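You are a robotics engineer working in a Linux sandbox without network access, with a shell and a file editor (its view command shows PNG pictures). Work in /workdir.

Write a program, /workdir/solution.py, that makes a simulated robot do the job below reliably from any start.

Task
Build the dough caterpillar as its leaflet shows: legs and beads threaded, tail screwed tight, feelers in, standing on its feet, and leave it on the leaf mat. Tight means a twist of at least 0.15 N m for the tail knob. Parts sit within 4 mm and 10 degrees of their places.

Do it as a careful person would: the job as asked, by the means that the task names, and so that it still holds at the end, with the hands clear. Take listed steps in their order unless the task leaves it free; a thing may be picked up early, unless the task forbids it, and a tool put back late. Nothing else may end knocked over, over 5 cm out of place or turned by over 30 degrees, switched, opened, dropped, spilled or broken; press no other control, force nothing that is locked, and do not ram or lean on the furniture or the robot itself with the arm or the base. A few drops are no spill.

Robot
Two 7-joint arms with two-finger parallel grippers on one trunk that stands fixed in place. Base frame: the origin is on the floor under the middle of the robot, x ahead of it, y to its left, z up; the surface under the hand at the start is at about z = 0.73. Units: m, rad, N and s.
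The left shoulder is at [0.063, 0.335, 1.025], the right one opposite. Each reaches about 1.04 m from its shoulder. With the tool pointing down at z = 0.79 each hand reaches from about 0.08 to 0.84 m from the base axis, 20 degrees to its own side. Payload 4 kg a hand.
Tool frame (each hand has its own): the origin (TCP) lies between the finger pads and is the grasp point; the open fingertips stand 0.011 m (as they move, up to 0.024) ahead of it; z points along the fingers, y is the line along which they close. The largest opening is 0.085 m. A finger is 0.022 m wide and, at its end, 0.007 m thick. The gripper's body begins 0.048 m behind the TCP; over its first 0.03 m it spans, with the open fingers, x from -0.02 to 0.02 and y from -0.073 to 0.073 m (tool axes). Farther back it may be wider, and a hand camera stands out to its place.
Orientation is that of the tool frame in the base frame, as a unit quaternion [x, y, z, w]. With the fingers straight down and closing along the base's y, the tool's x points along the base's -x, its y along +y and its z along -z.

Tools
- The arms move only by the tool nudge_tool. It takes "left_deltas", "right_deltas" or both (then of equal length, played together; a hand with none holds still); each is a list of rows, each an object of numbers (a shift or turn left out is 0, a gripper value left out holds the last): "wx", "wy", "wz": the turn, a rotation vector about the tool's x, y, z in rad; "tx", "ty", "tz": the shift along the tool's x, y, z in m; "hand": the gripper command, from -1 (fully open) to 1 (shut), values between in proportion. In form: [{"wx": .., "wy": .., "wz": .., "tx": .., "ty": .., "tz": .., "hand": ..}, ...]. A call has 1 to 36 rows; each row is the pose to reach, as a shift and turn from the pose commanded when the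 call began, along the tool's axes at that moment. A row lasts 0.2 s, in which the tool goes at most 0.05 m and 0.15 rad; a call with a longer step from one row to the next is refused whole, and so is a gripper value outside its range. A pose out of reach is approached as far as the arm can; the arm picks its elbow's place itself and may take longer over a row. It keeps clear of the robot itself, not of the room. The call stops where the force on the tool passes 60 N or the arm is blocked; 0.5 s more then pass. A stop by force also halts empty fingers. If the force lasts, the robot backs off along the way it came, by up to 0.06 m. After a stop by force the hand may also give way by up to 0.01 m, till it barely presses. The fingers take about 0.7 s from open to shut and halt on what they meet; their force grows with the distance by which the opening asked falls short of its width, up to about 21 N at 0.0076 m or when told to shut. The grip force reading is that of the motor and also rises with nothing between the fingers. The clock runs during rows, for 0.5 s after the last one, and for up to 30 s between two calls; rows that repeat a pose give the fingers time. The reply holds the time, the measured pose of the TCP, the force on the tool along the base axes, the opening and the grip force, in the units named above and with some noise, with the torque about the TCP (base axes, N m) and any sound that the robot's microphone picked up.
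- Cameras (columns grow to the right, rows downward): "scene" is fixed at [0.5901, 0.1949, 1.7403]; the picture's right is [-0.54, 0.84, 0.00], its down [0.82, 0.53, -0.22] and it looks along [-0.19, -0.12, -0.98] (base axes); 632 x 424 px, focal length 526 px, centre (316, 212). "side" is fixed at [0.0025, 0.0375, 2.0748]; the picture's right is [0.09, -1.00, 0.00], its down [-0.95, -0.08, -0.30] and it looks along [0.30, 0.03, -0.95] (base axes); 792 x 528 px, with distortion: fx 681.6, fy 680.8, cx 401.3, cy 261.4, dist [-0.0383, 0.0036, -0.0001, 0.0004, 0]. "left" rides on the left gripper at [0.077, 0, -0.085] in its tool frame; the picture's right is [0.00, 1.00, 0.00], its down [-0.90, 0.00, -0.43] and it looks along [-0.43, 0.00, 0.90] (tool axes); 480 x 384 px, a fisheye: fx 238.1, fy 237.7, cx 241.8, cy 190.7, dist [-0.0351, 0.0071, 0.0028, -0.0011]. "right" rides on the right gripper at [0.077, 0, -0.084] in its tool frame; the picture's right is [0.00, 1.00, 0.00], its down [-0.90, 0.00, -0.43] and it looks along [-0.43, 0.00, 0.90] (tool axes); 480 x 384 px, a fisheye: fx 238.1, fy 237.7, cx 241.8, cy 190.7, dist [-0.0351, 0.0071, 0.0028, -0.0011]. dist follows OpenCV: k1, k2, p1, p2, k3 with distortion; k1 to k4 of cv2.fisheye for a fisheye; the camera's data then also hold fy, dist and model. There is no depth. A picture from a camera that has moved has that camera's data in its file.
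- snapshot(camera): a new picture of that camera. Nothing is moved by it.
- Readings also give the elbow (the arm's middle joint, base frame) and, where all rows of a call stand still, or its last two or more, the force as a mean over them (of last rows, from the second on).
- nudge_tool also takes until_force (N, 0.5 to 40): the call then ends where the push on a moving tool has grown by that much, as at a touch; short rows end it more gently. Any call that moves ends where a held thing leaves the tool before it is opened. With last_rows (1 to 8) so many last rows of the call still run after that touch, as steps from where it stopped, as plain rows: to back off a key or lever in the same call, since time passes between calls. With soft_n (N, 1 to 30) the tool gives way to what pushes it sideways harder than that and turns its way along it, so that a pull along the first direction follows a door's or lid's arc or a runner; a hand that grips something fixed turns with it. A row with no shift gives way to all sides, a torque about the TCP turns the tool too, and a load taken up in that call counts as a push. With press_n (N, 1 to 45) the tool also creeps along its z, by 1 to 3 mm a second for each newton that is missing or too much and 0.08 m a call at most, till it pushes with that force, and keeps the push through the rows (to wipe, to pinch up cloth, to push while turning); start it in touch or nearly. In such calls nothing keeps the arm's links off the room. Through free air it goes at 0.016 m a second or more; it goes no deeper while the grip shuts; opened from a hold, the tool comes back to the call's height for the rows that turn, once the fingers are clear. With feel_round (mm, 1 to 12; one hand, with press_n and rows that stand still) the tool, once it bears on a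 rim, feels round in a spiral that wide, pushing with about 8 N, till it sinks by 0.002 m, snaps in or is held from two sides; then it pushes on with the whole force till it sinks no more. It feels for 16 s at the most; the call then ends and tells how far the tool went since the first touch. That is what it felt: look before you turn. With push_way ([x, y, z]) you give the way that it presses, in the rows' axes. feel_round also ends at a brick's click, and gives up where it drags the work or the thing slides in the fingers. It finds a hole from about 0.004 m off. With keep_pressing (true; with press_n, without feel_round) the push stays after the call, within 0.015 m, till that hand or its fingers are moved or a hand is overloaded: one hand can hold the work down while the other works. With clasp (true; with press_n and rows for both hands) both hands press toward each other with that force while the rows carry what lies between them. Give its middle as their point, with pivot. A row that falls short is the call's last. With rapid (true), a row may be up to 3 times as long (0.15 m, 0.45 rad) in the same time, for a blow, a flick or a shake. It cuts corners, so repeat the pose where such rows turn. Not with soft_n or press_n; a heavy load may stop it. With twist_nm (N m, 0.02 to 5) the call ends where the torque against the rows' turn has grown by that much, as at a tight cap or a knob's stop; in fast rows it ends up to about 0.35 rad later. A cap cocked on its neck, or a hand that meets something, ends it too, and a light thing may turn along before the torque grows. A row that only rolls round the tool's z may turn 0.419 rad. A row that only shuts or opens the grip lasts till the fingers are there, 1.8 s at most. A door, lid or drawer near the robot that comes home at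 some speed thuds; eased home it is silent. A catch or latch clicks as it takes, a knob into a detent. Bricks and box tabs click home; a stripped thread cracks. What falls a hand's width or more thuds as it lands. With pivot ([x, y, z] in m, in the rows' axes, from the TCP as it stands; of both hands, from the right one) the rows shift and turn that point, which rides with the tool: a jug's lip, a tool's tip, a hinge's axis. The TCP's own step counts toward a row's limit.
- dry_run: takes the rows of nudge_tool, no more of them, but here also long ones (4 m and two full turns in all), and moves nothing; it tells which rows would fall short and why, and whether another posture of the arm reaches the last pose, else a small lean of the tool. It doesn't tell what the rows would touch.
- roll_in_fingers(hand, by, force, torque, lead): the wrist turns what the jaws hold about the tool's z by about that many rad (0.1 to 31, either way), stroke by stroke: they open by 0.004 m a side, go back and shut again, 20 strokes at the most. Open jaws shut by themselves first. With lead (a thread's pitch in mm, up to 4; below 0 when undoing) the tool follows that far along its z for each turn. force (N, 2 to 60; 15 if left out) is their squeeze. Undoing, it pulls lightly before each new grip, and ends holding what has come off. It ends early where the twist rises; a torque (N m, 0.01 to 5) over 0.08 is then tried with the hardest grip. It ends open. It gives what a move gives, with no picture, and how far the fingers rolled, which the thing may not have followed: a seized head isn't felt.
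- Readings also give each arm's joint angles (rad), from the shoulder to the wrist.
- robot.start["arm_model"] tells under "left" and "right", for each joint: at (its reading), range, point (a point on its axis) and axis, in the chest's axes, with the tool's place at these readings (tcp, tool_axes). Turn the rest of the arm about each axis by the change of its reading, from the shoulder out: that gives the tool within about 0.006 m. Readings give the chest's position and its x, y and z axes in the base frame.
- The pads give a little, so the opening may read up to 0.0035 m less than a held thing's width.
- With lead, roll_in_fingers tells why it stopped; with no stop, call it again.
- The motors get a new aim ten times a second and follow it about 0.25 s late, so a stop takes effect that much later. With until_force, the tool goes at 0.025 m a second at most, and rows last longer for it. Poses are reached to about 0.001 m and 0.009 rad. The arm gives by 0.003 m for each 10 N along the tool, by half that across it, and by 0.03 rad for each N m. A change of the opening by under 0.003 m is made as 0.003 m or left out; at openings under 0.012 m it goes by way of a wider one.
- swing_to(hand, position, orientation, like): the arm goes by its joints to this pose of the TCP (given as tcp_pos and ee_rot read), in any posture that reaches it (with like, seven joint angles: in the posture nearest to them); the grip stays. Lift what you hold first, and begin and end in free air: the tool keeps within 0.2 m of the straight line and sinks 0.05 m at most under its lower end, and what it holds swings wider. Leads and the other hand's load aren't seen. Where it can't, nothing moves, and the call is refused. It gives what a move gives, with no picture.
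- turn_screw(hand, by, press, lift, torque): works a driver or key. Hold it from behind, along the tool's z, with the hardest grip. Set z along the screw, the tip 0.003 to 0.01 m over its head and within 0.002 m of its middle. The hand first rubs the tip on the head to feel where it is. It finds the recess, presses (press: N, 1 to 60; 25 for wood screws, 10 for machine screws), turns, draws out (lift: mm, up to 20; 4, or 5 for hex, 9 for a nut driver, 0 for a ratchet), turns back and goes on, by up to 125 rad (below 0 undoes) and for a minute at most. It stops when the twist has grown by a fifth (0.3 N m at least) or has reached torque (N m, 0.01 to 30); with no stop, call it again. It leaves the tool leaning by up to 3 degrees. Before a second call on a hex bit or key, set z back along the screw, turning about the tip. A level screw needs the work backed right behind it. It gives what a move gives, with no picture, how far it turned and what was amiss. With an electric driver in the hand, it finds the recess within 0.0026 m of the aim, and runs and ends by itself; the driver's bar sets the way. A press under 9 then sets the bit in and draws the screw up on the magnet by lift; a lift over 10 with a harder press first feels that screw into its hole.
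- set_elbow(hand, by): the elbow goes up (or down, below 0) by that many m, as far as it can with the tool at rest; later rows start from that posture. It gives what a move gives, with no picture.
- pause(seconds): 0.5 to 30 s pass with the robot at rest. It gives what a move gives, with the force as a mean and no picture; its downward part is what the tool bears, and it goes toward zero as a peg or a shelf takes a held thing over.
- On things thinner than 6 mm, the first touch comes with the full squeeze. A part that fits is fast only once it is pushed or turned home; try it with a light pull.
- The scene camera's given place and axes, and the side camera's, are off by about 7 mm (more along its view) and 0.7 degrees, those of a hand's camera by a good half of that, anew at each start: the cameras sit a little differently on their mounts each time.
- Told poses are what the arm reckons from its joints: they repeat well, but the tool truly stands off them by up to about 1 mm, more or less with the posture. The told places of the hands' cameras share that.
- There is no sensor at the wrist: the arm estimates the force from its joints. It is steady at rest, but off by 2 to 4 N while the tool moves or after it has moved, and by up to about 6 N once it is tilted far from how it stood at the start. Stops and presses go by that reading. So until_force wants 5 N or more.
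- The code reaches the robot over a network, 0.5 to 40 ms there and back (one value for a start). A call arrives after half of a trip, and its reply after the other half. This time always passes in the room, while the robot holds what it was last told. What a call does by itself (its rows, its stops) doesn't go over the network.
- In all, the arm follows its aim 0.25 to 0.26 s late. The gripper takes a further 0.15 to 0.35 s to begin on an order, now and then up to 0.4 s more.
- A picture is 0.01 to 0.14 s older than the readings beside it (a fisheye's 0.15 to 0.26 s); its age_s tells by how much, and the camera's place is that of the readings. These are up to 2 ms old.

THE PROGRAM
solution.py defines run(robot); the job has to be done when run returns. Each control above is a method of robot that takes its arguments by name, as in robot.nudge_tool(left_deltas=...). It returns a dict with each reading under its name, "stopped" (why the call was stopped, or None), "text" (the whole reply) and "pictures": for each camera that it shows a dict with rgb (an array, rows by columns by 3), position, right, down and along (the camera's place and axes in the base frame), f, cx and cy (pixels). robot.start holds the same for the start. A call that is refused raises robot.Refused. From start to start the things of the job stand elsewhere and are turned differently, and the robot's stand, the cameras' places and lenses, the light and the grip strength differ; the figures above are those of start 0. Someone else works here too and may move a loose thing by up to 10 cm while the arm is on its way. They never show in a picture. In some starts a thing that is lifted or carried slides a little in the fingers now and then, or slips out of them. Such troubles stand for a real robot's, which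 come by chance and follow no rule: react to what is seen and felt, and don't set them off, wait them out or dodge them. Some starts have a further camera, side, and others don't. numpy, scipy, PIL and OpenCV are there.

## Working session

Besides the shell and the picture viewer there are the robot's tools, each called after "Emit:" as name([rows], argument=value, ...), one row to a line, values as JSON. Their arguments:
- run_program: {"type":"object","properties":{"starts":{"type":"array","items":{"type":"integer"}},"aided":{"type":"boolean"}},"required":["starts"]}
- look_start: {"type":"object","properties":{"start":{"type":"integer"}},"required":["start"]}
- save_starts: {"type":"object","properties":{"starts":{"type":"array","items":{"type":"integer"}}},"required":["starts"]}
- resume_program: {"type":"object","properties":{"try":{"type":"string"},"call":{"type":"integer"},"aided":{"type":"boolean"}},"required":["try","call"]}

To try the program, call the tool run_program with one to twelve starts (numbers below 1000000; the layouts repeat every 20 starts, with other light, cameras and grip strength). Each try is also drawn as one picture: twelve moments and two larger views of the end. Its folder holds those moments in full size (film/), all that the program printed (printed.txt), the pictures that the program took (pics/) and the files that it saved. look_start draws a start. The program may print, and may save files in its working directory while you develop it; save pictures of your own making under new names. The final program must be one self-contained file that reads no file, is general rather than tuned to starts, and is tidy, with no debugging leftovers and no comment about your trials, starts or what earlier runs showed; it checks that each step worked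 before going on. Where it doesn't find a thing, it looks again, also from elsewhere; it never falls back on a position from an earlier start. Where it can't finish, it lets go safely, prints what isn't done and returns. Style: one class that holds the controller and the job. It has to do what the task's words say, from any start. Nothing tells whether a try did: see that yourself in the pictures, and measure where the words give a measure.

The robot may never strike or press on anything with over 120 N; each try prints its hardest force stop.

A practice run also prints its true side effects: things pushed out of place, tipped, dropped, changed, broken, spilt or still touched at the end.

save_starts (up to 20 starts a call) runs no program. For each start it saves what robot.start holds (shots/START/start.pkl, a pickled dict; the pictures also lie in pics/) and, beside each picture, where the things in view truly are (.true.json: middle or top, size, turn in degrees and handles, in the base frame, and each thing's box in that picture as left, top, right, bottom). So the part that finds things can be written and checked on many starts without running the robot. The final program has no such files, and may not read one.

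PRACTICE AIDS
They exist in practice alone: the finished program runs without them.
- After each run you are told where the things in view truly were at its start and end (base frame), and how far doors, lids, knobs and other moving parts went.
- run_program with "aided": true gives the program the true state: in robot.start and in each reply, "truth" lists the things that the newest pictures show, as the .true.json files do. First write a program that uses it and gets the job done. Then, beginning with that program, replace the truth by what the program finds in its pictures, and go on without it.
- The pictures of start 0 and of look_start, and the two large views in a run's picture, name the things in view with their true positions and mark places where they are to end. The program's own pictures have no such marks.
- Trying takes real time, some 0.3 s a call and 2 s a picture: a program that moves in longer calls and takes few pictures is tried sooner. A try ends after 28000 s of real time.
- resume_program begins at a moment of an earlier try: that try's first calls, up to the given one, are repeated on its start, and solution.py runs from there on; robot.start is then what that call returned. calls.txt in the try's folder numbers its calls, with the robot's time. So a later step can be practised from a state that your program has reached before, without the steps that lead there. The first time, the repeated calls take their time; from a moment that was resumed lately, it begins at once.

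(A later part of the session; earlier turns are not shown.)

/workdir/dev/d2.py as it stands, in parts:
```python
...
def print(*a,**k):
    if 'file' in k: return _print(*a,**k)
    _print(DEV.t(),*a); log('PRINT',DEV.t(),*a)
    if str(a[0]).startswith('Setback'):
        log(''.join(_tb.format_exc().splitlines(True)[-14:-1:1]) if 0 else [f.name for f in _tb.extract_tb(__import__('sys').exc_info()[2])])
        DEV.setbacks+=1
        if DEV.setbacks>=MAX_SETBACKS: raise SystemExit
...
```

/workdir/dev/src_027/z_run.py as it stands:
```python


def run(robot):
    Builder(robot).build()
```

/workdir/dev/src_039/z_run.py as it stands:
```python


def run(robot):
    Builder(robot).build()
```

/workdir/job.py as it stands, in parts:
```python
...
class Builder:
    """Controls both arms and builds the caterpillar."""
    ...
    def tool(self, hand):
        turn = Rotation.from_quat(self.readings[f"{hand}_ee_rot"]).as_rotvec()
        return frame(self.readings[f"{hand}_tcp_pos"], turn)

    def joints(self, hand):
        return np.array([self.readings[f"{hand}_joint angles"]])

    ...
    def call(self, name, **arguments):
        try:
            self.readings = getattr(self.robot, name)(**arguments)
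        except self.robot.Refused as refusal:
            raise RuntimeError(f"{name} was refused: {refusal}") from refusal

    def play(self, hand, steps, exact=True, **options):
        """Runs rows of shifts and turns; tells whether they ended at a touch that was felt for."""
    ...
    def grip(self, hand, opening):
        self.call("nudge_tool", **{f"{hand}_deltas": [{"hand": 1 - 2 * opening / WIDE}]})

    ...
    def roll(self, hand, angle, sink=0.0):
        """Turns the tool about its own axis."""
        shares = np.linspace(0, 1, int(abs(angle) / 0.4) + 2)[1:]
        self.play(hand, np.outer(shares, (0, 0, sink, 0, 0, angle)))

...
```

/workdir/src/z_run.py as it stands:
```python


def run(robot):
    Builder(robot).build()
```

```bash
cd /workdir; cat dev/mk.py; echo ------; cat dev/d2.py; echo ------; cat dev/lib.py; echo -----; cat dev/lg.sh; echo ----; cat dev/ed.py; ls dev; ls runs | tail -30
```

```text
import sys,glob
src=''.join(open(f).read() for f in sorted(glob.glob('/workdir/src/[a-y]_*.py')))
args=sys.argv[1:]
if not args: src+=open('/workdir/src/z_run.py').read()
for f in args:
    if f.endswith('.pkl'): src+='\nRESUME='+repr(open(f,'rb').read())+'\n'
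    elif f.endswith('.py'): src+='\n\n'+open(f).read()
    else: src+='\n'+f+'\n'
open('/workdir/solution.py','w').write(src)
compile(src,'solution.py','exec')
------
import pickle as _pk, time as _time, inspect as _insp, traceback as _tb
_LOG=open('log.txt','w')
np.set_printoptions(precision=2,suppress=True,linewidth=220)
def _six(F): return np.r_[origin(F)/MM,turn_of(F)/DEG].round(1)
def log(*a): print(*a,file=_LOG,flush=True)
def _callers(n=3):
    names=[f.function for f in _insp.stack(0)[2:9] if not f.function.startswith('<') and f.function not in('look','call','play','move','wrapped')]
    return '<'.join(names[:n])
_fit=fit
def fit(views,shape,guess,slack,*a,**k):
    pose,score=_fit(views,shape,guess,slack,*a,**k)
    c=_insp.currentframe().f_back.f_code.co_name
    if c in('pick_up','find_top','face_head','find_holes'):
        log(f'      fit {c} score {score:.2f} shift {(origin(pose)-origin(guess))/MM} turn {turn_of(pose@inv(guess))/DEG} -> {origin(pose)/MM}')
    if c=='look_at_load': DEV.steady=score
    return pose,score
_is=is_there
def is_there(views,part,pose):
    p,score=_fit(views,part.shape,pose,(1,1,2,1,1,2),(3,2)); cov=[cover(v,posed(part.shape,p),part.colour) for v in views]
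    r=_is(views,part,pose)
    if r or score>0.3 or min(cov)>0.3: log(f'      is_there {part.colour} z {pose[2,3]:.3f} score {score:.2f} cover {np.array(cov)} dz {(p[2,3]-pose[2,3])/MM:.1f} {r}')
    return r
_hf=has_feeler
def has_feeler(views,place):
    pose,score=_fit(views,feeler(34),place,(4,4,2,8,8,.1)); r=_hf(views,place)
    if score>0.25: log(f'      has_feeler score {score:.2f} off {origin(inv(place)@pose)/MM} cover {np.array([cover(v,posed(FEELER[:1],pose),"red") for v in views])} {r}')
    return r
_fp=find_parts
def find_parts(views,kind,mat):
    r=_fp(views,kind,mat); log(f'      find_parts {kind} {len(views)} views:',[(_six(p)[:2].tolist(),round(heading_of(p)/DEG),'up' if stands(p) else 'LYING') for p in r]); return r
class Dev(Builder):
    n=0; ncall=0
    def t(self): return f"[{self.readings['t']:.0f}s c{self.ncall}]"
    def call(self,name,**k):
        self.ncall+=1
        super().call(name,**k); r=self.readings
        if r['stopped'] or name not in('nudge_tool','pause'):
            h=k.get('hand') or ('left' if 'left_deltas' in k else 'right')
            extra=[l for l in r['text'].split('\n') if l.startswith(('fingers','strokes','stopped','sound'))]
            log('     ',self.t(),name,_callers(2),h,r[h+'_tcp_pos'],'F',r[h+'_contact_force'],'w',r[h+'_gripper_width'],[e[:110] for e in extra])
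        if name=='set_elbow': log('      elbows',r['left_elbow'],r['right_elbow'])
        if r['left_elbow'][1]>0.39: log('      ELBOW',self.t(),_callers(2),r['left_elbow'])
        for l in r['text'].split('\n'):
            if 'sound' in l.lower() or 'heard' in l.lower(): log('      SOUND',self.t(),l)
    def play(self,hand,steps,**o):
        wanted=self.aims[hand]@frame(steps[-1][:3],steps[-1][3:])
        r=super().play(hand,steps,**o); e=inv(wanted)@self.tool(hand)
        if not r and (norm(origin(e))>1.5*MM or norm(turn_of(e))>1*DEG): log('      off',self.t(),_callers(2),hand,_six(e),'q',self.joints(hand)[0])
        return r
    def grip(self,hand,opening):
        super().grip(hand,opening)
        if self.opening(hand)>opening+0.0005 and opening<0.08: log('      grip',self.t(),hand,_callers(1),round(opening,4),'->',self.opening(hand),self.readings[hand+'_finger_force'])
    def grip_force(self,hand):
        f=super().grip_force(hand); log('      force',self.t(),hand,round(f,2),self.opening(hand)); return f
    def state(self): return {k:v for k,v in vars(self).items() if k not in('robot','views','readings')}
    def look(self,hand):
        self.call("pause", seconds=0.5)
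        r=self.robot.snapshot(camera=hand); p=r['pictures'][hand]; tag=_callers(2); self.ncall+=1
        q=dict(p); q['rgb']=cv2.imencode('.png',p['rgb'])[1]
        _pk.dump((q,{k:v for k,v in self.readings.items() if k!='pictures'},r.get('truth'),self.state()),open(f'snap_{self.n:03d}_{hand}_{tag.replace("<","-")}.pkl','wb'))
        log(f'    look {self.n}',self.t(),hand,tag); self.n+=1; self.truth=r.get('truth')
        return make_view(p, self.tool(hand), self.opening(hand), self.mounts.get(hand))
    def look_at_load(self,load,*a):
        before=load.held; v=super().look_at_load(load,*a); self.last_load=load
        log('      held %.2f'%self.steady,_six(load.grip@load.held),'change',_six(inv(before)@load.held),'w',self.opening(load.hand),self.true_off(self.tool(load.hand)@load.held,load.part)); return v
    def true_off(self,pose,part):
        if not self.truth: return ''
        c=(pose@frame({'brown':(0.01,0,0)}.get(part.colour,(0,0,-0.0215) if part is PARTS['feeler'] else (0,0,0))))[:3,3]
        t=min((t for t in self.truth if 'centre' in t),key=lambda t:norm(np.array(t['centre'])-c))
        return f"true-est {(np.array(t['centre'])-c)/MM} tilt {t.get('tilt')} yaw {t['yaw']} vs {heading_of(pose)/DEG:.0f}"
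    def plan(self,errand,poses):
        p=super().plan(errand,poses); G=p.pose@p.grip
        log(f"    plan {errand.kind} {p.hand} cost {p.cost:.1f} toll {p.toll:.1f} from {origin(p.pose)[:2]/MM} heading {heading_of(G)/DEG:.0f} lean {np.arccos(-G[2,2])/DEG:.0f} to {origin(p.end)/MM} heading {heading_of(p.end@p.grip)/DEG:.0f} {'high' if p.route[0][2,3]>1 else ''}"); return p
    def find_turn(self,hand):
        super().find_turn(hand); log('      turn',round(heading_of(self.body)/DEG,1),[(t['centre'],t['yaw']) for t in self.truth or [] if 'head' in t['name']])
    def survey(self):
        super().survey()
        log('SURVEY',self.t(),_time.strftime('%H:%M:%S'),'count',self.count,'body',origin(self.body)/MM,round(heading_of(self.body)/DEG,1),'squared',self.squared,'tight',self.tight,'feelers',self.feelers,'mat',_six(self.mat)[[0,1,5]],'leaflet',round((self.leaflet.low[1]+self.leaflet.high[1])/2,3),'next',[n for n,_ in self.steps_left()[:1]])
        self.surveys=getattr(self,'surveys',0)+1; key=(self.count,self.squared,self.tight,len(self.feelers),stands(self.body))
        self.same=self.same+1 if key==getattr(self,'key',0) else 0; self.key=key
        if self.same>MAX_SAME: _print('stuck'); raise SystemExit
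        _pk.dump(self.state(),open(f'state_{self.ncall:04d}.pkl','wb'))
_print=print
def print(*a,**k):
    if 'file' in k: return _print(*a,**k)
    _print(DEV.t(),*a); log('PRINT',DEV.t(),*a)
    if str(a[0]).startswith('Setback'):
        log(''.join(_tb.format_exc().splitlines(True)[-14:-1:1]) if 0 else [f.name for f in _tb.extract_tb(__import__('sys').exc_info()[2])])
        DEV.setbacks+=1
        if DEV.setbacks>=MAX_SETBACKS: raise SystemExit
MAX_SETBACKS=5
MAX_SAME=4
RESUME=None
def run(robot):
    global DEV
    if RESUME and robot.start['t']>1:
        state=_pk.loads(RESUME); DEV=Dev.__new__(Dev); vars(DEV).update(state); DEV.robot=robot; DEV.readings=robot.start; DEV.views=[]
    else: DEV=Dev(robot)
    DEV.setbacks=0; DEV.truth=None
    try: DEV.build()
    except SystemExit: _print('given up')
    log('END',DEV.t(),_time.strftime('%H:%M:%S'))
------
import sys,glob,pickle,json,os,time
sys.path.insert(0,'/workdir/dev')
src=''.join(open(f).read() for f in sorted(glob.glob('/workdir/src/[a-y]_*.py')))
open(f'/workdir/job{os.getpid()}.tmp','w').write(src); os.replace(f'/workdir/job{os.getpid()}.tmp','/workdir/job.py')
sys.path.insert(0,'/workdir')
from job import *
import job
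from snaps import sheet,snap
np.set_printoptions(precision=4,suppress=True,linewidth=200)
def tool_of(rd,h): return frame(rd[h+'_tcp_pos'],Rotation.from_quat(rd[h+'_ee_rot']).as_rotvec())
def start_view(s,h,mount=None):
    st=pickle.load(open(f'/workdir/shots/{s}/start.pkl','rb'))
    v=make_view(st['pictures'][h],tool_of(st,h),st[h+'_gripper_width'],mount); v.raw=st['pictures'][h]['rgb']
    return v,json.load(open(f'/workdir/shots/{s}/pics/000_{h}.true.json'))['things']
def snap_view(run,n,mounts=None):
    f=glob.glob(f'/workdir/runs/{run:03d}_*/snap_{n:03d}_*')[0]; h='left' if '_left_' in f else 'right'
    p,rd,tr=pickle.load(open(f,'rb'))
    v=make_view(p,tool_of(rd,h),rd[h+'_gripper_width'],mounts[h] if mounts else None); v.raw=p['rgb']; v.hand=h; v.tag=os.path.basename(f)[5:-4]
    return v,tr
def colour_at(v,C):
    px=project(v,np.array([C+[.016*np.cos(a),.016*np.sin(a),.012] for a in range(6)]))
    c=sample(v,px[None]); return max(('blue','orange','red'),key=lambda k:coloured(c,k).sum())
def true_pose(t):
    C=np.array(t.get('centre',t.get('top'))); a=t['yaw']*DEG; n=t['name']
    if n=='leaf mat': return upright(C,a+np.pi/2)
    if n=='leg piece': return upright(C-0.01*toward(a),a)
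    if n=='caterpillar head': return upright([*C[:2],0.753],a)
    if n=='feeler': return upright(C+0.0215*UP,a)
    return upright(C,a)
def true_shape(v,t):
    n=t['name']
    if n=='dough bead': return PARTS[colour_at(v,np.array(t['centre']))].shape
    return {'leg piece':LEG,'caterpillar head':body_shape(0),'feeler':FEELER,'tail knob':KNOB}.get(n)
def draw(v,shape,zoom=4,hidden=None,crop=True,size=None,reach=2,gamma=0.8):
    pts,px,nm,mx=outline(v,shape+v.blanks)
    im=(255*(v.raw/255.)**gamma).astype('u1')
    if not len(px): return im
    off,w=edges(v,px,nm,mx,reach)
    lo=np.maximum(px.min(0)-12,0).astype(int) if crop else np.array([0,0]); hi=(px.max(0)+12).astype(int) if crop else np.array([480,384])
    im=im[lo[1]:hi[1],lo[0]:hi[0]]
    if size: zoom=size/max(im.shape[:2])
    im=cv2.resize(im,None,fx=zoom,fy=zoom,interpolation=cv2.INTER_CUBIC)
    for p,o,k in zip(px,off,w):
        q=((p-lo+0.5)*zoom-0.5); cv2.circle(im,tuple(np.round(q*8).astype(int)),9,(0,255,0) if k>.5 and abs(o)<1 else (255,0,255),-1,cv2.LINE_AA,3)
    return im
def show(ims,cols=4,names=None,out='/workdir/v/a.png'): cv2.imwrite(out,sheet(ims,cols,names)[...,::-1])
def six(F): return np.r_[origin(F)/MM,turn_of(F)/DEG].round(2)
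def run_view(folder,n,mounts):
    f=glob.glob(f'/workdir/runs/{folder}/snap_{n:03d}_*')[0]; h='left' if '_left_' in f else 'right'
    p,rd,tr=pickle.load(open(f,'rb'))
    v=make_view(p,tool_of(rd,h),rd[h+'_gripper_width'],mounts[h]); v.raw=p['rgb']; v.hand=h; v.tag=os.path.basename(f)[5:-4]; v.rd=rd
    return v,tr
MOUNTS=pickle.load(open('/workdir/v/mounts2.pkl','rb'))
NAMES={'leg':'leg piece','knob':'tail knob','feeler':'feeler','blue':'dough bead','orange':'dough bead','red':'dough bead'}
def yaw_of(p): return np.arctan2(p[1,0],p[0,0])
def shot(folder,n):
    f=(glob.glob(f'/workdir/runs/{folder}/snap_{n:03d}_*') or glob.glob(f'/workdir/runs/{folder}*/snap_{n:03d}_*'))[0]; h='left' if '_left_' in f else 'right'
    p,rd,tr,st=pickle.load(open(f,'rb')); p['rgb']=cv2.imdecode(p['rgb'],1)
    v=make_view(p,tool_of(rd,h),rd[h+'_gripper_width'],st['mounts'].get(h)); v.raw=p['rgb']; v.hand=h; v.tag=os.path.basename(f)[5:-4]; v.rd=rd; v.truth=tr; v.st=Record(**st)
    return v
def builder_of(v):
    b=Builder.__new__(Builder); vars(b).update(vars(v.st)); b.readings=v.rd; b.views=[]; return b
def raws(folder,ns,cols=4):
    vs=[shot(folder,n) for n in ns]; show([v.raw for v in vs],cols,[v.tag[:40] for v in vs])
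-----
#!/bin/bash
# lg.sh folder fromcall tocall
python3 - "$@" <<'P'
import sys,re
f,a,b=sys.argv[1],int(sys.argv[2]),int(sys.argv[3]); c=0
for l in open(f'/workdir/runs/{f}/log.txt'):
    m=re.search(r's c(\d+)\]',l)
    if m: c=int(m.group(1))
    if a<=c<=b and not re.search(r'look \d+ .*(survey<|look_at_load)|is_there|swing_to|^\[.build',l):
        l=re.sub(r' +',' ',l.rstrip()).replace('the force on the tool changed by as much as was asked; the commanded pose now l','TOUCH').replace('; the commanded pose is now the measured one','')
        l=re.sub(r' mat \[.*?\] leaflet \S+| \d\d:\d\d:\d\d|tight False feelers \[\]','',l)
        print(l[:190])
P
----
def edit(p,*pairs):
    p='/workdir/src/'+p if '/' not in p else p
    s=open(p).read()
    for a,b in pairs:
        assert s.count(a)==1,(s.count(a),a)
        s=s.replace(a,b)
    open(p,'w').write(s)
ba.py
base.py
base2.py
base3.py
beads.py
cam.py
d1.py
d2.py
e40.py
ed.py
ex1.py
ex10.py
ex11.py
ex12.py
ex13.py
ex14.py
ex15.py
ex2.py
ex3.py
ex4.py
ex5.py
ex6.py
ex7.py
ex8.py
ex9.py
gripfit.py
k2.py
kin.py
lg.sh
lib.py
mk.py
mont.py
ortho.py
q1.py
q2.py
snaps.py
src_027
src_039
st0.py
t20.py
t21.py
t22.py
t40.py
t41.py
t42.py
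t43.py
t44.py
t45.py
t46.py
t6.py
t7.py
t8.py
t9.py
t_k2.py
x1.py
x30.py
x31.py
x32.py
x38.py
x39.py
031_start1
031_start11
032_start11
032_start13
032_start2
033_start11
033_start13
034_start11
035_start11
035_start13
036_start11
036_start13
036_start2
036_start9
037_start13
037_start9
038_start12
038_start13
039_start10
039_start13
040_start10
040_start11
040_start12
040_start13
040_start3
040_start6
040_start8
040_start9
041_start6
042_start6
```

```bash
cd /workdir; cat solution.py; dev/lg.sh 040_start6 430 540 | cut -c1-230; grep -n "" runs/040_start6/calls.txt | sed -n 484,500p | cut -c1-260
```

```text
def run(robot):
    print(robot.start["t"])
 look 90 [666s c431] right pick_up<fetch
 fit pick_up score 0.85 shift [0.13 0.04 0.03] turn [0. 0. 0.] -> [ 556.27 -232.58 747.02]
 fit pick_up score 0.85 shift [0.05 0.03 0.01] turn [ 0. 0. -0.01] -> [ 556.32 -232.55 747.03]
 grip [668s c433] right pick_up 0.0 -> 0.0315 40.7
 force [672s c437] right 40.5 0.0315
 held 0.82 [ 0.2 -0. -0.1 -0. -0.1 0. ] change [ 0.1 -0. 0.1 -0. -0.1 0. ] w 0.0315 true-est [ 0.8 -1.1 -0.58] tilt 0 yaw -79.0 vs 90
 held 0.85 [ 0.2 -0. -0.1 -0. -0.2 0. ] change [ 0.1 0. 0. 0. -0.1 0. ] w 0.0315 true-est [ 1.01 -0.76 -0.12] tilt 0 yaw -79.0 vs 90
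 fit find_top score 0.92 shift [ 0.66 1.18 -1. ] turn [0. 0. 0.] -> [491.04 103.03 995.93]
 held 0.76 [ 0.1 -0. -0.1 -0. -0.1 0. ] change [-0.1 0. -0.1 -0. 0. 0. ] w 0.0315 true-est [ 1.11 -1.06 -0.66] tilt 0 yaw -79.0 vs 90
 held 0.82 [ 0. -0. -0.2 -0. -0.1 0. ] change [-0.1 0. -0.1 0. 0. 0. ] w 0.0315 true-est [ 0.55 -1.02 -0.56] tilt 0 yaw -79.0 vs 90
 grip [696s c455] right close_on 0.0 -> 0.0315 40.7
 grip [709s c459] right close_on 0.0 -> 0.0315 40.8
 grip [720s c463] right close_on 0.0 -> 0.0313 41.2
 grip [733s c467] right close_on 0.0 -> 0.0315 40.3
 grip [744s c471] right close_on 0.0 -> 0.0315 41.1
 grip [756s c475] right close_on 0.0 -> 0.0315 40.4
 grip [768s c479] right close_on 0.0 -> 0.0315 40.9
 grip [779s c483] right close_on 0.0 -> 0.0315 40.8
 grip [790s c487] right close_on 0.0 -> 0.0315 40.7
 [839s c488] roll_in_fingers tighten_knob<screw_tail right [0.4906, 0.103, 1.0125] F [0.2, 0.0, -0.2] w 0.0473 ['fingers rolled: 9.495', 'strokes: 5', 'stopped: the twist at the wrist rose t
 [852s c490] roll_in_fingers tighten_knob<screw_tail right [0.4907, 0.1029, 1.0135] F [0.5, 1.3, 1.4] w 0.0473 ['fingers rolled: 0.14', 'strokes: 2', 'stopped: the twist at the wrist rose to
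SURVEY [877s c504] count 9 body [491.79 103.26 752.88] -30.2 squared False tight True feelers [] next ['setting up the head']
 look 97 [889s c508] left face_head<find_turn
 fit face_head score 0.64 shift [ 0.45 -1.09 0.21] turn [-0.03 -0.01 0. ] -> [492.24 102.17 753.09]
 turn 65.0 [([0.492, 0.102, 0.864], -30.0)]
 look 98 [911s c518] left take_knob<set_head
 fit find_top score 0.90 shift [-0.28 -0.04 0.05] turn [ 0.01 0.01 -0. ] -> [ 491.96 102.13 1001.13]
 grip [917s c521] left close_on 0.0 -> 0.0315 40.9
 off [918s c522] shift_work<set_head left [ 0.3 -0.4 1.6 -0.1 0.1 0.1] q [ 0.84 0.48 0.57 1.38 -0.26 1.35 -2.97]
 off [922s c523] shift_work<set_head left [ 1. 0.4 1.1 0.2 0. -0.4] q [ 0.68 0.46 0.32 1.37 -0.14 1.33 -1.95]
SURVEY [932s c532] count 9 body [488.9 98.3 752.92] -96.2 squared False tight True feelers [] next ['setting up the head']
 look 101 [944s c536] left face_head<find_turn
 fit face_head score 0.64 shift [-0.05 -0.55 -0.1 ] turn [0. 0. 0.] -> [488.85 97.75 752.83]
 turn 65.0 [([0.489, 0.098, 0.864], -95.0)]
484:484 783.3 s nudge_tool
485:485 784.4 s nudge_tool
486:486 788.4 s nudge_tool
487:487 790.2 s nudge_tool
488:488 838.9 s roll_in_fingers
489:489 839.6 s nudge_tool
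490:490 852.5 s roll_in_fingers
491:491 853.3 s nudge_tool
492:492 854.4 s nudge_tool
493:493 855.5 s nudge_tool
494:494 858.7 s nudge_tool
495:495 859.8 s nudge_tool
496:496 861.1 s nudge_tool
497:497 864.7 s nudge_tool
498:498 870.5 s nudge_tool
499:499 873.6 s nudge_tool
500:500 874.7 s nudge_tool
```

Emit:
resume_program(try="040_start6", call=490)

```text
start 6: the program ran to its end; ended at 853 s after 0 calls; force stops 0; side effects: grub head broken; grub head is still touched; picture: runs/043_start6/film.png
truly, at the start (base frame, m): leaf mat top [0.535, 0.04, 0.732], turned -90.0 degrees; caterpillar head middle [0.518, -0.014, 0.864], turned -14.0 degrees; leg piece middle [0.326, 0.087, 0.735], turned -14.0 degrees; dough bead middle [0.334, -0.011, 0.748], turned 102.0 degrees; dough bead middle [0.453, 0.339, 0.748], turned 71.0 degrees; leg piece middle [0.356, -0.237, 0.735], turned 53.0 degrees; dough bead middle [0.311, -0.083, 0.748], turned 80.0 degrees; dough bead middle [0.333, 0.171, 0.748], turned 84.0 degrees; leg piece middle [0.346, 0.301, 0.735], turned -171.0 degrees; dough bead middle [0.485, -0.216, 0.748], turned 77.0 degrees; feeler middle [0.566, 0.348, 0.765], turned 78.0 degrees; feeler middle [0.556, 0.301, 0.765], turned 78.0 degrees; tail knob middle [0.557, -0.234, 0.747], turned -82.0 degrees; door lever middle [0.089, 0.522, 1.021], turned to -0.0 degrees (shut 0.0, open 40.0); feeler block middle [0.561, 0.324, 0.741], turned -102.0 degrees
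truly, at the end (base frame, m): leaf mat top [0.535, 0.04, 0.732], turned -90.0 degrees; caterpillar head middle [0.492, 0.102, 0.865], turned -30.0 degrees; leg piece middle [0.501, 0.098, 0.779], turned -29.0 degrees; dough bead middle [0.493, 0.104, 0.919], turned 46.0 degrees; dough bead middle [0.492, 0.103, 0.965], turned 44.0 degrees; leg piece middle [0.501, 0.098, 0.942], turned -31.0 degrees; dough bead middle [0.493, 0.103, 0.883], turned 19.0 degrees; dough bead middle [0.492, 0.103, 0.801], turned 29.0 degrees; leg piece middle [0.501, 0.098, 0.86], turned -30.0 degrees; dough bead middle [0.493, 0.102, 0.837], turned 78.0 degrees; feeler middle [0.566, 0.348, 0.765], turned 78.0 degrees; feeler middle [0.556, 0.301, 0.765], turned 78.0 degrees; tail knob middle [0.492, 0.102, 0.999], turned -37.0 degrees; feeler block middle [0.561, 0.324, 0.741], turned -102.0 degrees; dough caterpillar leaflet middle [0.766, 0.027, 0.863], turned -90.0 degrees
truly, parts that move: door lever turns from 0 (shut) to 40 (open) degrees: -0 at the start, -0 to -0 on the way, -0 at the end
852.5
```

Emit:
resume_program(try="040_start6", call=488)

```text
start 6: the program ran to its end; ended at 839 s after 0 calls; force stops 0; side effects: grub head broken; grub head is still touched; picture: runs/044_start6/film.png
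truly, at the start (base frame, m): leaf mat top [0.535, 0.04, 0.732], turned -90.0 degrees; caterpillar head middle [0.518, -0.014, 0.864], turned -14.0 degrees; leg piece middle [0.326, 0.087, 0.735], turned -14.0 degrees; dough bead middle [0.334, -0.011, 0.748], turned 102.0 degrees; dough bead middle [0.453, 0.339, 0.748], turned 71.0 degrees; leg piece middle [0.356, -0.237, 0.735], turned 53.0 degrees; dough bead middle [0.311, -0.083, 0.748], turned 80.0 degrees; dough bead middle [0.333, 0.171, 0.748], turned 84.0 degrees; leg piece middle [0.346, 0.301, 0.735], turned -171.0 degrees; dough bead middle [0.485, -0.216, 0.748], turned 77.0 degrees; feeler middle [0.566, 0.348, 0.765], turned 78.0 degrees; feeler middle [0.556, 0.301, 0.765], turned 78.0 degrees; tail knob middle [0.557, -0.234, 0.747], turned -82.0 degrees; door lever middle [0.089, 0.522, 1.021], turned to -0.0 degrees (shut 0.0, open 40.0); feeler block middle [0.561, 0.324, 0.741], turned -102.0 degrees
truly, at the end (base frame, m): leaf mat top [0.535, 0.04, 0.732], turned -90.0 degrees; caterpillar head middle [0.49, 0.102, 0.865], turned -10.0 degrees; leg piece middle [0.499, 0.1, 0.779], turned -10.0 degrees; dough bead middle [0.49, 0.103, 0.919], turned 66.0 degrees; dough bead middle [0.49, 0.103, 0.965], turned 64.0 degrees; leg piece middle [0.499, 0.1, 0.942], turned -11.0 degrees; dough bead middle [0.49, 0.103, 0.883], turned 39.0 degrees; dough bead middle [0.489, 0.102, 0.801], turned 48.0 degrees; leg piece middle [0.5, 0.1, 0.86], turned -10.0 degrees; dough bead middle [0.49, 0.102, 0.837], turned 98.0 degrees; feeler middle [0.566, 0.348, 0.765], turned 78.0 degrees; feeler middle [0.556, 0.301, 0.765], turned 78.0 degrees; tail knob middle [0.49, 0.102, 0.999], turned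 -19.0 degrees; feeler block middle [0.561, 0.324, 0.741], turned -102.0 degrees; dough caterpillar leaflet middle [0.766, 0.027, 0.863], turned -90.0 degrees
truly, parts that move: door lever turns from 0 (shut) to 40 (open) degrees: -0 at the start, -0 to -0 on the way, -0 at the end
838.9
```

```bash
cd /workdir; grep -n "grip .*left close_on\|elbows" runs/040_start*/log.txt | cut -c1-200; grep -h -A0 "roll_in_fingers" runs/040_start*/log.txt | cut -c1-330
```

```text
runs/040_start10/log.txt:14:      elbows [0.1579, 0.2969, 1.4329] [0.404, -0.2261, 1.243]
runs/040_start10/log.txt:287:      elbows [0.2262, 0.032, 1.271] [0.154, -0.1971, 1.4129]
runs/040_start10/log.txt:288:      grip [746s c470] left close_on 0.045 -> 0.0508 19.9
runs/040_start11/log.txt:13:      elbows [0.1571, 0.297, 1.433] [0.405, -0.269, 1.2581]
runs/040_start11/log.txt:283:      elbows [0.1919, 0.0109, 1.266] [0.1678, -0.2611, 1.4261]
runs/040_start11/log.txt:284:      grip [720s c466] left close_on 0.045 -> 0.0507 19.2
runs/040_start12/log.txt:13:      elbows [0.1569, 0.297, 1.433] [0.4311, -0.207, 1.182]
runs/040_start13/log.txt:13:      elbows [0.4361, 0.2249, 1.1831] [0.1569, -0.1809, 1.406]
runs/040_start13/log.txt:14:      grip [61s c33] left close_on 0.045 -> 0.0488 20.8
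runs/040_start13/log.txt:274:      elbows [0.1971, 0.0148, 1.2679] [0.157, -0.208, 1.4161]
runs/040_start13/log.txt:275:      grip [693s c447] left close_on 0.045 -> 0.0488 20.6
runs/040_start3/log.txt:14:      elbows [0.1573, 0.298, 1.433] [0.4132, -0.2056, 1.2181]
runs/040_start6/log.txt:14:      elbows [0.155, 0.3011, 1.4342] [0.4261, -0.284, 1.227]
runs/040_start6/log.txt:257:      elbows [0.2189, 0.0281, 1.271] [0.1649, -0.244, 1.423]
runs/040_start6/log.txt:258:      grip [654s c423] left close_on 0.045 -> 0.0496 19.9
runs/040_start6/log.txt:297:      grip [917s c521] left close_on 0.0 -> 0.0315 40.9
runs/040_start6/log.txt:309:      grip [979s c551] left close_on 0.0 -> 0.0315 40.7
runs/040_start6/log.txt:321:      grip [1044s c580] left close_on 0.0 -> 0.0315 40.2
runs/040_start6/log.txt:331:      grip [1119s c611] left close_on 0.0 -> 0.0319 40.5
runs/040_start6/log.txt:341:      grip [1195s c642] left close_on 0.0 -> 0.0319 40.7
runs/040_start8/log.txt:13:      elbows [0.157, 0.2969, 1.4331] [0.405, -0.2438, 1.2498]
runs/040_start8/log.txt:258:      elbows [0.1979, 0.015, 1.267] [0.1579, -0.2069, 1.415]
runs/040_start8/log.txt:259:      grip [640s c420] left close_on 0.045 -> 0.0508 19.5
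runs/040_start9/log.txt:14:      elbows [0.158, 0.2971, 1.433] [0.4479, -0.2262, 1.15]
runs/040_start9/log.txt:27:      elbows [0.157, 0.2979, 1.4331] [0.4399, -0.18, 1.124]
runs/040_start9/log.txt:41:      elbows [0.1579, 0.296, 1.433] [0.4479, -0.198, 1.121]
runs/040_start9/log.txt:55:      elbows [0.1561, 0.2971, 1.4329] [0.441, -0.181, 1.1229]
runs/040_start9/log.txt:68:      elbows [0.157, 0.2961, 1.4331] [0.4489, -0.2, 1.1192]
      [924s c535] roll_in_fingers tighten_knob<screw_tail right [0.4901, 0.1005, 1.0109] F [-0.8, -0.5, 0.1] w 0.0481 ['fingers rolled: 10.001', 'strokes: 4']
      [938s c537] roll_in_fingers tighten_knob<screw_tail right [0.4903, 0.1, 1.0134] F [0.4, -1.6, 0.5] w 0.0481 ['fingers rolled: 0.506', 'strokes: 2', 'stopped: the twist at the wrist rose to the torque asked for']
      [977s c539] roll_in_fingers tighten_knob<screw_tail right [0.4908, 0.0997, 1.0142] F [0.2, -1.0, 0.7] w 0.0477 ['fingers rolled: 1.868', 'strokes: 4', 'stopped: the twist at the wrist rose to the torque asked for']
--
      [894s c531] roll_in_fingers tighten_knob<screw_tail right [0.491, 0.1009, 1.0124] F [0.4, 0.8, -0.3] w 0.0476 ['fingers rolled: 10.001', 'strokes: 4']
      [922s c533] roll_in_fingers tighten_knob<screw_tail right [0.4898, 0.1003, 1.0133] F [0.2, 1.3, 0.1] w 0.0476 ['fingers rolled: 1.414', 'strokes: 3', 'stopped: the twist at the wrist rose to the torque asked for']
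      [936s c535] roll_in_fingers tighten_knob<screw_tail right [0.4903, 0.1008, 1.0144] F [0.0, 0.6, 0.5] w 0.0476 ['fingers rolled: 0.279', 'strokes: 2', 'stopped: the twist at the wrist rose to the torque asked for']
--
      [863s c512] roll_in_fingers tighten_knob<screw_tail right [0.4883, 0.0999, 1.0142] F [0.7, -0.4, 0.9] w 0.0472 ['fingers rolled: 6.859', 'strokes: 4', 'stopped: the twist at the wrist rose to the torque asked for']
      [876s c514] roll_in_fingers tighten_knob<screw_tail right [0.4892, 0.1015, 1.0151] F [-1.1, -0.4, 0.7] w 0.0472 ['fingers rolled: 0.035', 'strokes: 2', 'stopped: the twist at the wrist rose to the torque asked for']
--
      [839s c488] roll_in_fingers tighten_knob<screw_tail right [0.4906, 0.103, 1.0125] F [0.2, 0.0, -0.2] w 0.0473 ['fingers rolled: 9.495', 'strokes: 5', 'stopped: the twist at the wrist rose to the torque asked for']
      [852s c490] roll_in_fingers tighten_knob<screw_tail right [0.4907, 0.1029, 1.0135] F [0.5, 1.3, 1.4] w 0.0473 ['fingers rolled: 0.14', 'strokes: 2', 'stopped: the twist at the wrist rose to the torque asked for']
--
      [817s c485] roll_in_fingers tighten_knob<screw_tail right [0.4911, 0.102, 1.0119] F [0.9, -1.0, -1.9] w 0.0475 ['fingers rolled: 10.001', 'strokes: 4']
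      [831s c487] roll_in_fingers tighten_knob<screw_tail right [0.4919, 0.101, 1.0139] F [2.2, -1.2, 0.3] w 0.0473 ['fingers rolled: 0.209', 'strokes: 2', 'stopped: the twist at the wrist rose to the torque asked for']
      [845s c489] roll_in_fingers tighten_knob<screw_tail right [0.4925, 0.1016, 1.0135] F [1.5, -0.3, -0.8] w 0.0473 ['fingers rolled: 0.14', 'strokes: 2', 'stopped: the twist at the wrist rose to the torque asked for']
```

```bash
cd /workdir; grep -h SOUND runs/04*/log.txt | head -5; cat > dev/x43.py <<'E'
def run(robot):
    b=Builder.__new__(Builder); b.robot=robot; b.readings=robot.start; b.resting=set()
    b.aims={h:b.tool(h) for h in HANDS}
    def rd(tag):
        r=b.readings
        print(tag,'t',r['t'],'q7',round(r['right_joint angles'][6],3),'TR',r['right_wrist_torque'],'FR',r['right_contact_force'],'TL',r['left_wrist_torque'],'FL',r['left_contact_force'],'wl',r['left_gripper_width'],r['left_finger_force'],'z',r['right_tcp_pos'][2],r['stopped'] or '')
    b.call('pause',seconds=1); rd('start')
    total=0; h='right'
    while total<14:
        tz=b.readings['right_wrist_torque'][2]
        step=0.2 if abs(tz)<0.04 else 0.04
        if b.joints(h)[0,6]-step<-2.3:
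            b.grip(h,0.042); b.roll(h,b.joints(h)[0,6]-2.3); b.grip(h,0); b.call('pause',seconds=0.5); rd('regrip'); continue
        s=np.outer((0.5,1,1,1),(0,0,step*PITCH/2/np.pi,0,0,step))
        b.play(h,s); total+=step
        rd(f'{total:.2f}')
        if abs(b.readings['right_wrist_torque'][2])>0.27: break
    for _ in range(3):
        b.call('pause',seconds=1); rd('hold')
    b.grip(h,0.045); b.call('pause',seconds=1); rd('open')
E
python3 dev/mk.py dev/x43.py
```

```text
      SOUND [396s c229] heard: thud
```

Emit:
resume_program(try="040_start6", call=487)

```text
start 6: the program ran to its end; ended at 1067 s after 201 calls; force stops 0; side effects: grub head is still touched; picture: runs/045_start6/film.png
truly, at the start (base frame, m): leaf mat top [0.535, 0.04, 0.732], turned -90.0 degrees; caterpillar head middle [0.518, -0.014, 0.864], turned -14.0 degrees; leg piece middle [0.326, 0.087, 0.735], turned -14.0 degrees; dough bead middle [0.334, -0.011, 0.748], turned 102.0 degrees; dough bead middle [0.453, 0.339, 0.748], turned 71.0 degrees; leg piece middle [0.356, -0.237, 0.735], turned 53.0 degrees; dough bead middle [0.311, -0.083, 0.748], turned 80.0 degrees; dough bead middle [0.333, 0.171, 0.748], turned 84.0 degrees; leg piece middle [0.346, 0.301, 0.735], turned -171.0 degrees; dough bead middle [0.485, -0.216, 0.748], turned 77.0 degrees; feeler middle [0.566, 0.348, 0.765], turned 78.0 degrees; feeler middle [0.556, 0.301, 0.765], turned 78.0 degrees; tail knob middle [0.557, -0.234, 0.747], turned -82.0 degrees; door lever middle [0.089, 0.522, 1.021], turned to -0.0 degrees (shut 0.0, open 40.0); feeler block middle [0.561, 0.324, 0.741], turned -102.0 degrees
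truly, at the end (base frame, m): leaf mat top [0.535, 0.04, 0.732], turned -90.0 degrees; caterpillar head middle [0.492, 0.102, 0.864], turned 0.0 degrees; leg piece middle [0.502, 0.102, 0.779], turned 0.0 degrees; dough bead middle [0.492, 0.101, 0.919], turned 69.0 degrees; dough bead middle [0.492, 0.101, 0.965], turned 65.0 degrees; leg piece middle [0.502, 0.1, 0.942], turned -9.0 degrees; dough bead middle [0.493, 0.101, 0.883], turned 43.0 degrees; dough bead middle [0.492, 0.103, 0.801], turned 57.0 degrees; leg piece middle [0.502, 0.101, 0.86], turned -4.0 degrees; dough bead middle [0.492, 0.101, 0.837], turned 104.0 degrees; feeler middle [0.566, 0.348, 0.765], turned 78.0 degrees; feeler middle [0.556, 0.301, 0.765], turned 78.0 degrees; tail knob middle [0.492, 0.102, 0.999], turned -66.0 degrees; feeler block middle [0.561, 0.324, 0.741], turned -102.0 degrees; dough caterpillar leaflet middle [0.766, 0.027, 0.863], turned -90.0 degrees
truly, parts that move: door lever turns from 0 (shut) to 40 (open) degrees: -0 at the start, -0 to -0 on the way, -0 at the end
L [0.01, -0.55, -0.21] FL [-3.0, 0.6, -1.3] wl 0.0496 19.3 z 1.013 
10.16 t 1042.4 q7 0.983 TR [-0.06, 0.22, 0.13] FR [0.9, 1.3, 2.1] TL [0.06, -0.56, -0.23] FL [-3.1, 0.6, -1.2] wl 0.0496 19.5 z 1.013 
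10.20 t 1043.7 q7 0.942 TR [0.02, 0.18, 0.19] FR [1.0, 1.1, 1.1] TL [0.06, -0.55, -0.23] FL [-3.1, 0.7, -1.2] wl 0.0496 19.5 z 1.013 
10.24 t 1045.0 q7 0.909 TR [-0.02, 0.36, 0.12] FR [0.5, 0.7, 0.6] TL [0.04, -0.55, -0.2] FL [-3.1, 0.6, -1.2] wl 0.0496 19.4 z 1.013 
10.28 t 1046.3 q7 0.867 TR [-0.09, 0.28, 0.1] FR [-0.5, 1.6, 1.7] TL [0.06, -0.52, -0.21] FL [-3.1, 0.6, -1.0] wl 0.0496 19.6 z 1.013 
10.32 t 1047.7 q7 0.833 TR [0.05, 0.17, 0.08] FR [1.1, 0.4, 0.6] TL [0.09, -0.5, -0.22] FL [-3.2, 0.7, -0.8] wl 0.0496 20.0 z 1.0129 
10.36 t 1049.0 q7 0.798 TR [0.2, 0.04, 0.09] FR [0.5, 0.0, 1.0] TL [0.01, -0.53, -0.23] FL [-3.3, 0.7, -0.9] wl 0.0496 19.4 z 1.0129 
10.40 t 1050.3 q7 0.763 TR [0.08, 0.12, 0.11] FR [0.8, 0.3, 0.8] TL [0.08, -0.5, -0.22] FL [-3.3, 0.7, -1.0] wl 0.0496 19.8 z 1.0129 
10.44 t 1051.7 q7 0.724 TR [0.03, 0.08, 0.13] FR [0.7, 1.1, 1.3] TL [0.08, -0.47, -0.24] FL [-3.4, 0.9, -1.0] wl 0.0496 20.4 z 1.0129 
10.48 t 1053.0 q7 0.688 TR [0.11, 0.09, 0.04] FR [1.0, 0.5, 1.4] TL [0.06, -0.49, -0.22] FL [-3.4, 0.7, -1.0] wl 0.0496 19.3 z 1.0129 
10.52 t 1054.3 q7 0.646 TR [-0.09, 0.25, 0.03] FR [-0.1, 1.3, 0.8] TL [0.03, -0.5, -0.24] FL [-3.3, 0.5, -0.9] wl 0.0496 19.4 z 1.0129 
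10.72 t 1055.6 q7 0.463 TR [-0.05, 0.14, -0.02] FR [-1.5, 0.9, 2.5] TL [0.01, -0.53, -0.2] FL [-3.1, 0.5, -0.9] wl 0.0496 19.6 z 1.0128 
10.92 t 1057.0 q7 0.276 TR [0.02, 0.21, 0.16] FR [0.7, 0.0, 1.6] TL [0.08, -0.48, -0.26] FL [-2.9, 0.8, -0.8] wl 0.0496 20.1 z 1.0129 
10.96 t 1058.3 q7 0.246 TR [0.0, -0.12, 0.22] FR [-1.2, 0.2, 0.6] TL [0.01, -0.5, -0.38] FL [-3.0, 1.6, -0.7] wl 0.0496 19.4 z 1.0129 
11.00 t 1059.6 q7 0.209 TR [0.19, 0.0, 0.38] FR [-0.4, -0.9, 0.4] TL [0.06, -0.51, -0.51] FL [-3.2, 2.0, -0.7] wl 0.0496 20.2 z 1.0129 
hold t 1061.1 q7 0.209 TR [0.21, 0.02, 0.36] FR [-0.5, -1.3, 0.6] TL [-0.03, -0.5, -0.5] FL [-3.1, 1.6, -0.7] wl 0.0496 19.7 z 1.0129 
hold t 1062.7 q7 0.209 TR [0.21, 0.03, 0.37] FR [-0.3, -1.1, 0.6] TL [0.02, -0.48, -0.49] FL [-3.1, 1.6, -0.6] wl 0.0496 19.6 z 1.0129 
hold t 1064.2 q7 0.209 TR [0.17, 0.03, 0.33] FR [-0.4, -1.0, 0.8] TL [0.01, -0.46, -0.46] FL [-2.9, 1.4, -0.6] wl 0.0496 19.9 z 1.0129 
open t 1067.0 q7 0.201 TR [0.17, 0.07, 0.04] FR [-0.2, -0.3, 0.0] TL [0.08, -0.52, -0.2] FL [-2.0, -0.3, -1.1] wl 0.0496 19.6 z 1.0129
```

```bash
cd /workdir; python3 - <<'E'
import re,ast
rows=[]
for l in open('runs/045_start6/printed.txt'):
    m=re.match(r'(\S+) t (\S+) q7 (\S+) TR (\[.*?\]) FR (\[.*?\]) TL (\[.*?\]) FL (\[.*?\]) wl (\S+) (\S+) z (\S+)',l)
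    if m: rows.append((m[1],float(m[3]),ast.literal_eval(m[4])[2],ast.literal_eval(m[6])[2],float(m[9])))
print(len(rows))
print(' | '.join(f'{r[0]}:{r[2]:.2f},{r[3]:.2f}' for r in rows))
E
```

```text
194
start:-0.01,-0.21 | 0.20:0.10,-0.21 | 0.24:0.11,-0.21 | 0.28:0.13,-0.19 | 0.32:0.14,-0.22 | 0.36:0.16,-0.23 | 0.40:0.13,-0.22 | 0.44:0.14,-0.21 | 0.48:0.12,-0.19 | 0.52:0.14,-0.20 | 0.56:0.06,-0.18 | 0.60:0.12,-0.22 | 0.64:0.06,-0.18 | 0.68:0.08,-0.20 | 0.72:0.10,-0.21 | 0.76:0.05,-0.17 | 0.80:0.09,-0.17 | 0.84:0.10,-0.18 | 0.88:0.09,-0.18 | 0.92:0.07,-0.19 | 0.96:0.11,-0.18 | 1.00:0.12,-0.20 | 1.04:0.15,-0.18 | 1.08:0.07,-0.18 | 1.12:0.06,-0.16 | 1.16:0.06,-0.16 | 1.20:0.07,-0.16 | 1.24:0.05,-0.18 | 1.28:0.04,-0.18 | 1.32:0.02,-0.17 | 1.52:0.00,-0.17 | 1.72:-0.05,-0.17 | 1.76:-0.01,-0.17 | 1.96:0.04,-0.17 | 2.00:0.09,-0.20 | 2.04:0.08,-0.20 | 2.08:0.12,-0.21 | 2.12:0.14,-0.18 | 2.16:0.07,-0.18 | 2.20:0.17,-0.20 | 2.24:0.12,-0.20 | 2.28:0.12,-0.19 | 2.32:0.01,-0.18 | 2.52:0.00,-0.17 | 2.72:0.04,-0.17 | 2.76:0.06,-0.20 | 2.80:0.09,-0.20 | 2.84:0.11,-0.20 | 2.88:0.12,-0.20 | 2.92:0.08,-0.21 | 2.96:0.01,-0.21 | 3.16:-0.03,-0.19 | 3.36:0.00,-0.21 | 3.56:0.04,-0.21 | 3.60:0.00,-0.20 | 3.80:0.02,-0.17 | 4.00:-0.03,-0.21 | 4.20:0.16,-0.18 | 4.24:0.10,-0.19 | 4.28:0.14,-0.13 | 4.32:0.12,-0.15 | 4.36:0.12,-0.15 | 4.40:0.10,-0.16 | 4.44:0.09,-0.14 | 4.48:0.11,-0.11 | 4.52:0.08,-0.13 | regrip:0.02,0.00 | 4.72:0.05,-0.02 | 4.76:0.04,-0.05 | 4.80:0.00,-0.02 | 5.00:0.04,-0.02 | 5.04:0.10,-0.04 | 5.08:0.08,-0.05 | 5.12:0.11,-0.03 | 5.16:0.10,-0.03 | 5.20:0.04,-0.05 | 5.24:0.10,-0.05 | 5.28:0.06,-0.06 | 5.32:0.07,-0.04 | 5.36:0.08,-0.04 | 5.40:0.16,-0.05 | 5.44:0.12,-0.04 | 5.48:0.08,-0.02 | 5.52:0.08,-0.04 | 5.56:0.10,-0.04 | 5.60:0.17,-0.05 | 5.64:0.16,-0.04 | 5.68:0.14,-0.04 | 5.72:0.10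,-0.02 | 5.76:0.03,-0.03 | 5.96:-0.08,0.01 | 6.00:0.04,-0.03 | 6.04:0.05,0.01 | 6.08:0.03,-0.03 | 6.28:-0.04,-0.06 | 6.32:0.10,-0.15 | 6.36:0.09,-0.15 | 6.40:0.04,-0.15 | 6.44:0.07,-0.13 | 6.48:0.08,-0.16 | 6.52:0.09,-0.16 | 6.56:0.03,-0.14 | 6.76:0.15,-0.17 | 6.80:0.22,-0.19 | 6.84:0.27,-0.19 | 6.88:0.22,-0.21 | 6.92:0.22,-0.22 | 6.96:0.17,-0.20 | 7.00:0.10,-0.20 | 7.04:0.09,-0.20 | 7.08:0.10,-0.20 | 7.12:0.12,-0.20 | 7.16:0.05,-0.18 | 7.20:0.06,-0.20 | 7.24:0.04,-0.20 | 7.28:0.03,-0.20 | 7.48:-0.03,-0.19 | 7.68:0.15,-0.19 | 7.72:0.11,-0.17 | 7.76:0.15,-0.20 | 7.80:0.16,-0.21 | 7.84:0.16,-0.23 | 7.88:0.10,-0.21 | 7.92:0.11,-0.20 | 7.96:0.14,-0.19 | 8.00:0.17,-0.21 | 8.04:0.12,-0.23 | 8.08:0.07,-0.23 | 8.12:0.06,-0.24 | 8.16:0.06,-0.24 | 8.20:0.10,-0.24 | 8.24:0.13,-0.24 | 8.28:0.12,-0.22 | 8.32:0.07,-0.25 | 8.36:0.12,-0.25 | 8.40:0.13,-0.24 | 8.44:0.17,-0.25 | 8.48:0.12,-0.24 | 8.52:0.15,-0.24 | 8.56:0.15,-0.24 | 8.60:0.17,-0.20 | 8.64:0.21,-0.25 | 8.68:0.14,-0.24 | 8.72:0.09,-0.21 | 8.76:0.13,-0.24 | 8.80:0.10,-0.24 | 8.84:0.07,-0.25 | 8.88:0.00,-0.22 | 9.08:0.01,-0.18 | regrip:0.18,-0.14 | 9.12:0.16,-0.19 | 9.16:0.11,-0.20 | 9.20:0.09,-0.23 | 9.24:0.13,-0.21 | 9.28:0.09,-0.20 | 9.32:0.17,-0.20 | 9.36:0.15,-0.20 | 9.40:0.12,-0.20 | 9.44:0.12,-0.21 | 9.48:0.08,-0.19 | 9.52:0.08,-0.20 | 9.56:0.14,-0.22 | 9.60:0.07,-0.19 | 9.64:0.06,-0.22 | 9.68:0.18,-0.23 | 9.72:0.13,-0.23 | 9.76:0.10,-0.23 | 9.80:0.13,-0.21 | 9.84:0.14,-0.21 | 9.88:0.12,-0.21 | 9.92:0.18,-0.21 | 9.96:0.09,-0.19 | 10.00:0.08,-0.19 | 10.04:0.11,-0.22 | 10.08:0.11,-0.17 | 10.12:0.11,-0.21 | 10.16:0.13,-0.23 | 10.20:0.19,-0.23 | 10.24:0.12,-0.20 | 10.28:0.10,-0.21 | 10.32:0.08,-0.22 | 10.36:0.09,-0.23 | 10.40:0.11,-0.22 | 10.44:0.13,-0.24 | 10.48:0.04,-0.22 | 10.52:0.03,-0.24 | 10.72:-0.02,-0.20 | 10.92:0.16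,-0.26 | 10.96:0.22,-0.38 | 11.00:0.38,-0.51 | hold:0.36,-0.50 | hold:0.37,-0.49 | hold:0.33,-0.46 | open:0.04,-0.20
```

```bash
cd /workdir; grep -h "fingers rolled" runs/0[0-3]*/log.txt | sed 's/.*\[.fingers rolled: //' | cut -c1-60 | paste -sd' ' | sed "s/', 'strokes: [0-9]*'//g; s/, 'stopped: the twist at the wrist[a-z ]*/ T/g" | cut -c1-1500; grep -n "grip .*right close_on\|roll_in" runs/040_start11/log.txt | tail -6 | cut -c1-120
cat > dev/x43.py <<'E'
def run(robot):
    b=Builder.__new__(Builder); b.robot=robot; b.readings=robot.start; b.resting=set()
    b.aims={h:b.tool(h) for h in HANDS}
    out=[]
    def rd(tag):
        r=b.readings
        out.append(f"{tag}:{r['right_wrist_torque'][2]:.2f},{r['left_wrist_torque'][2]:.2f},{r['left_finger_force']:.0f}")
        return -r['left_wrist_torque'][2]
    b.call('pause',seconds=1); tw=[rd('start')]
    total=0; h='right'; seat=None
    while total<14:
        rise=tw[-1]-min(tw[-4:])
        if rise>0.2 and seat is None: seat=total
        if seat is not None and total>seat+0.5: break
        step=0.08 if seat is None else 0.025
        if b.joints(h)[0,6]-step<-2.3:
            b.grip(h,0.042); rd('open'); b.roll(h,b.joints(h)[0,6]-2.3); b.grip(h,0); tw=[rd('regrip')]; continue
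        b.roll(h,step,step*PITCH/2/np.pi); total+=step
        tw.append(rd(f'{total:.2f}'))
    for _ in range(3):
        b.call('pause',seconds=1); rd('hold')
    b.grip(h,0.042); rd('open'); b.call('pause',seconds=1); rd('open')
    open('log.txt','w').write(' '.join(out)+'\n'); print(' '.join(out[-32:]))
E
python3 dev/mk.py dev/x43.py
```

```text
7.487 T0.035 T9.372 T0.035 T7.173 T1.518 T6.929 T0.035 T6.737 T0.157 T8.796 T1.815 T10.001] 0.035 T0.157 T8.901 T0.035 T7.191 T0.052 T8.971 T0.035 T
310:      grip [842s c526] right close_on 0.0 -> 0.0316 22.0
311:      grip [853s c530] right close_on 0.0 -> 0.0316 21.7
312:      [894s c531] roll_in_fingers tighten_knob<screw_tail right [0.491, 0.1009, 1.0124] F [0.4, 0.8, -0.3] w 0.0476 
313:      [922s c533] roll_in_fingers tighten_knob<screw_tail right [0.4898, 0.1003, 1.0133] F [0.2, 1.3, 0.1] w 0.0476 
314:      [936s c535] roll_in_fingers tighten_knob<screw_tail right [0.4903, 0.1008, 1.0144] F [0.0, 0.6, 0.5] w 0.0476 
328:      grip [1006s c571] right close_on 0.0 -> 0.0316 22.4
```

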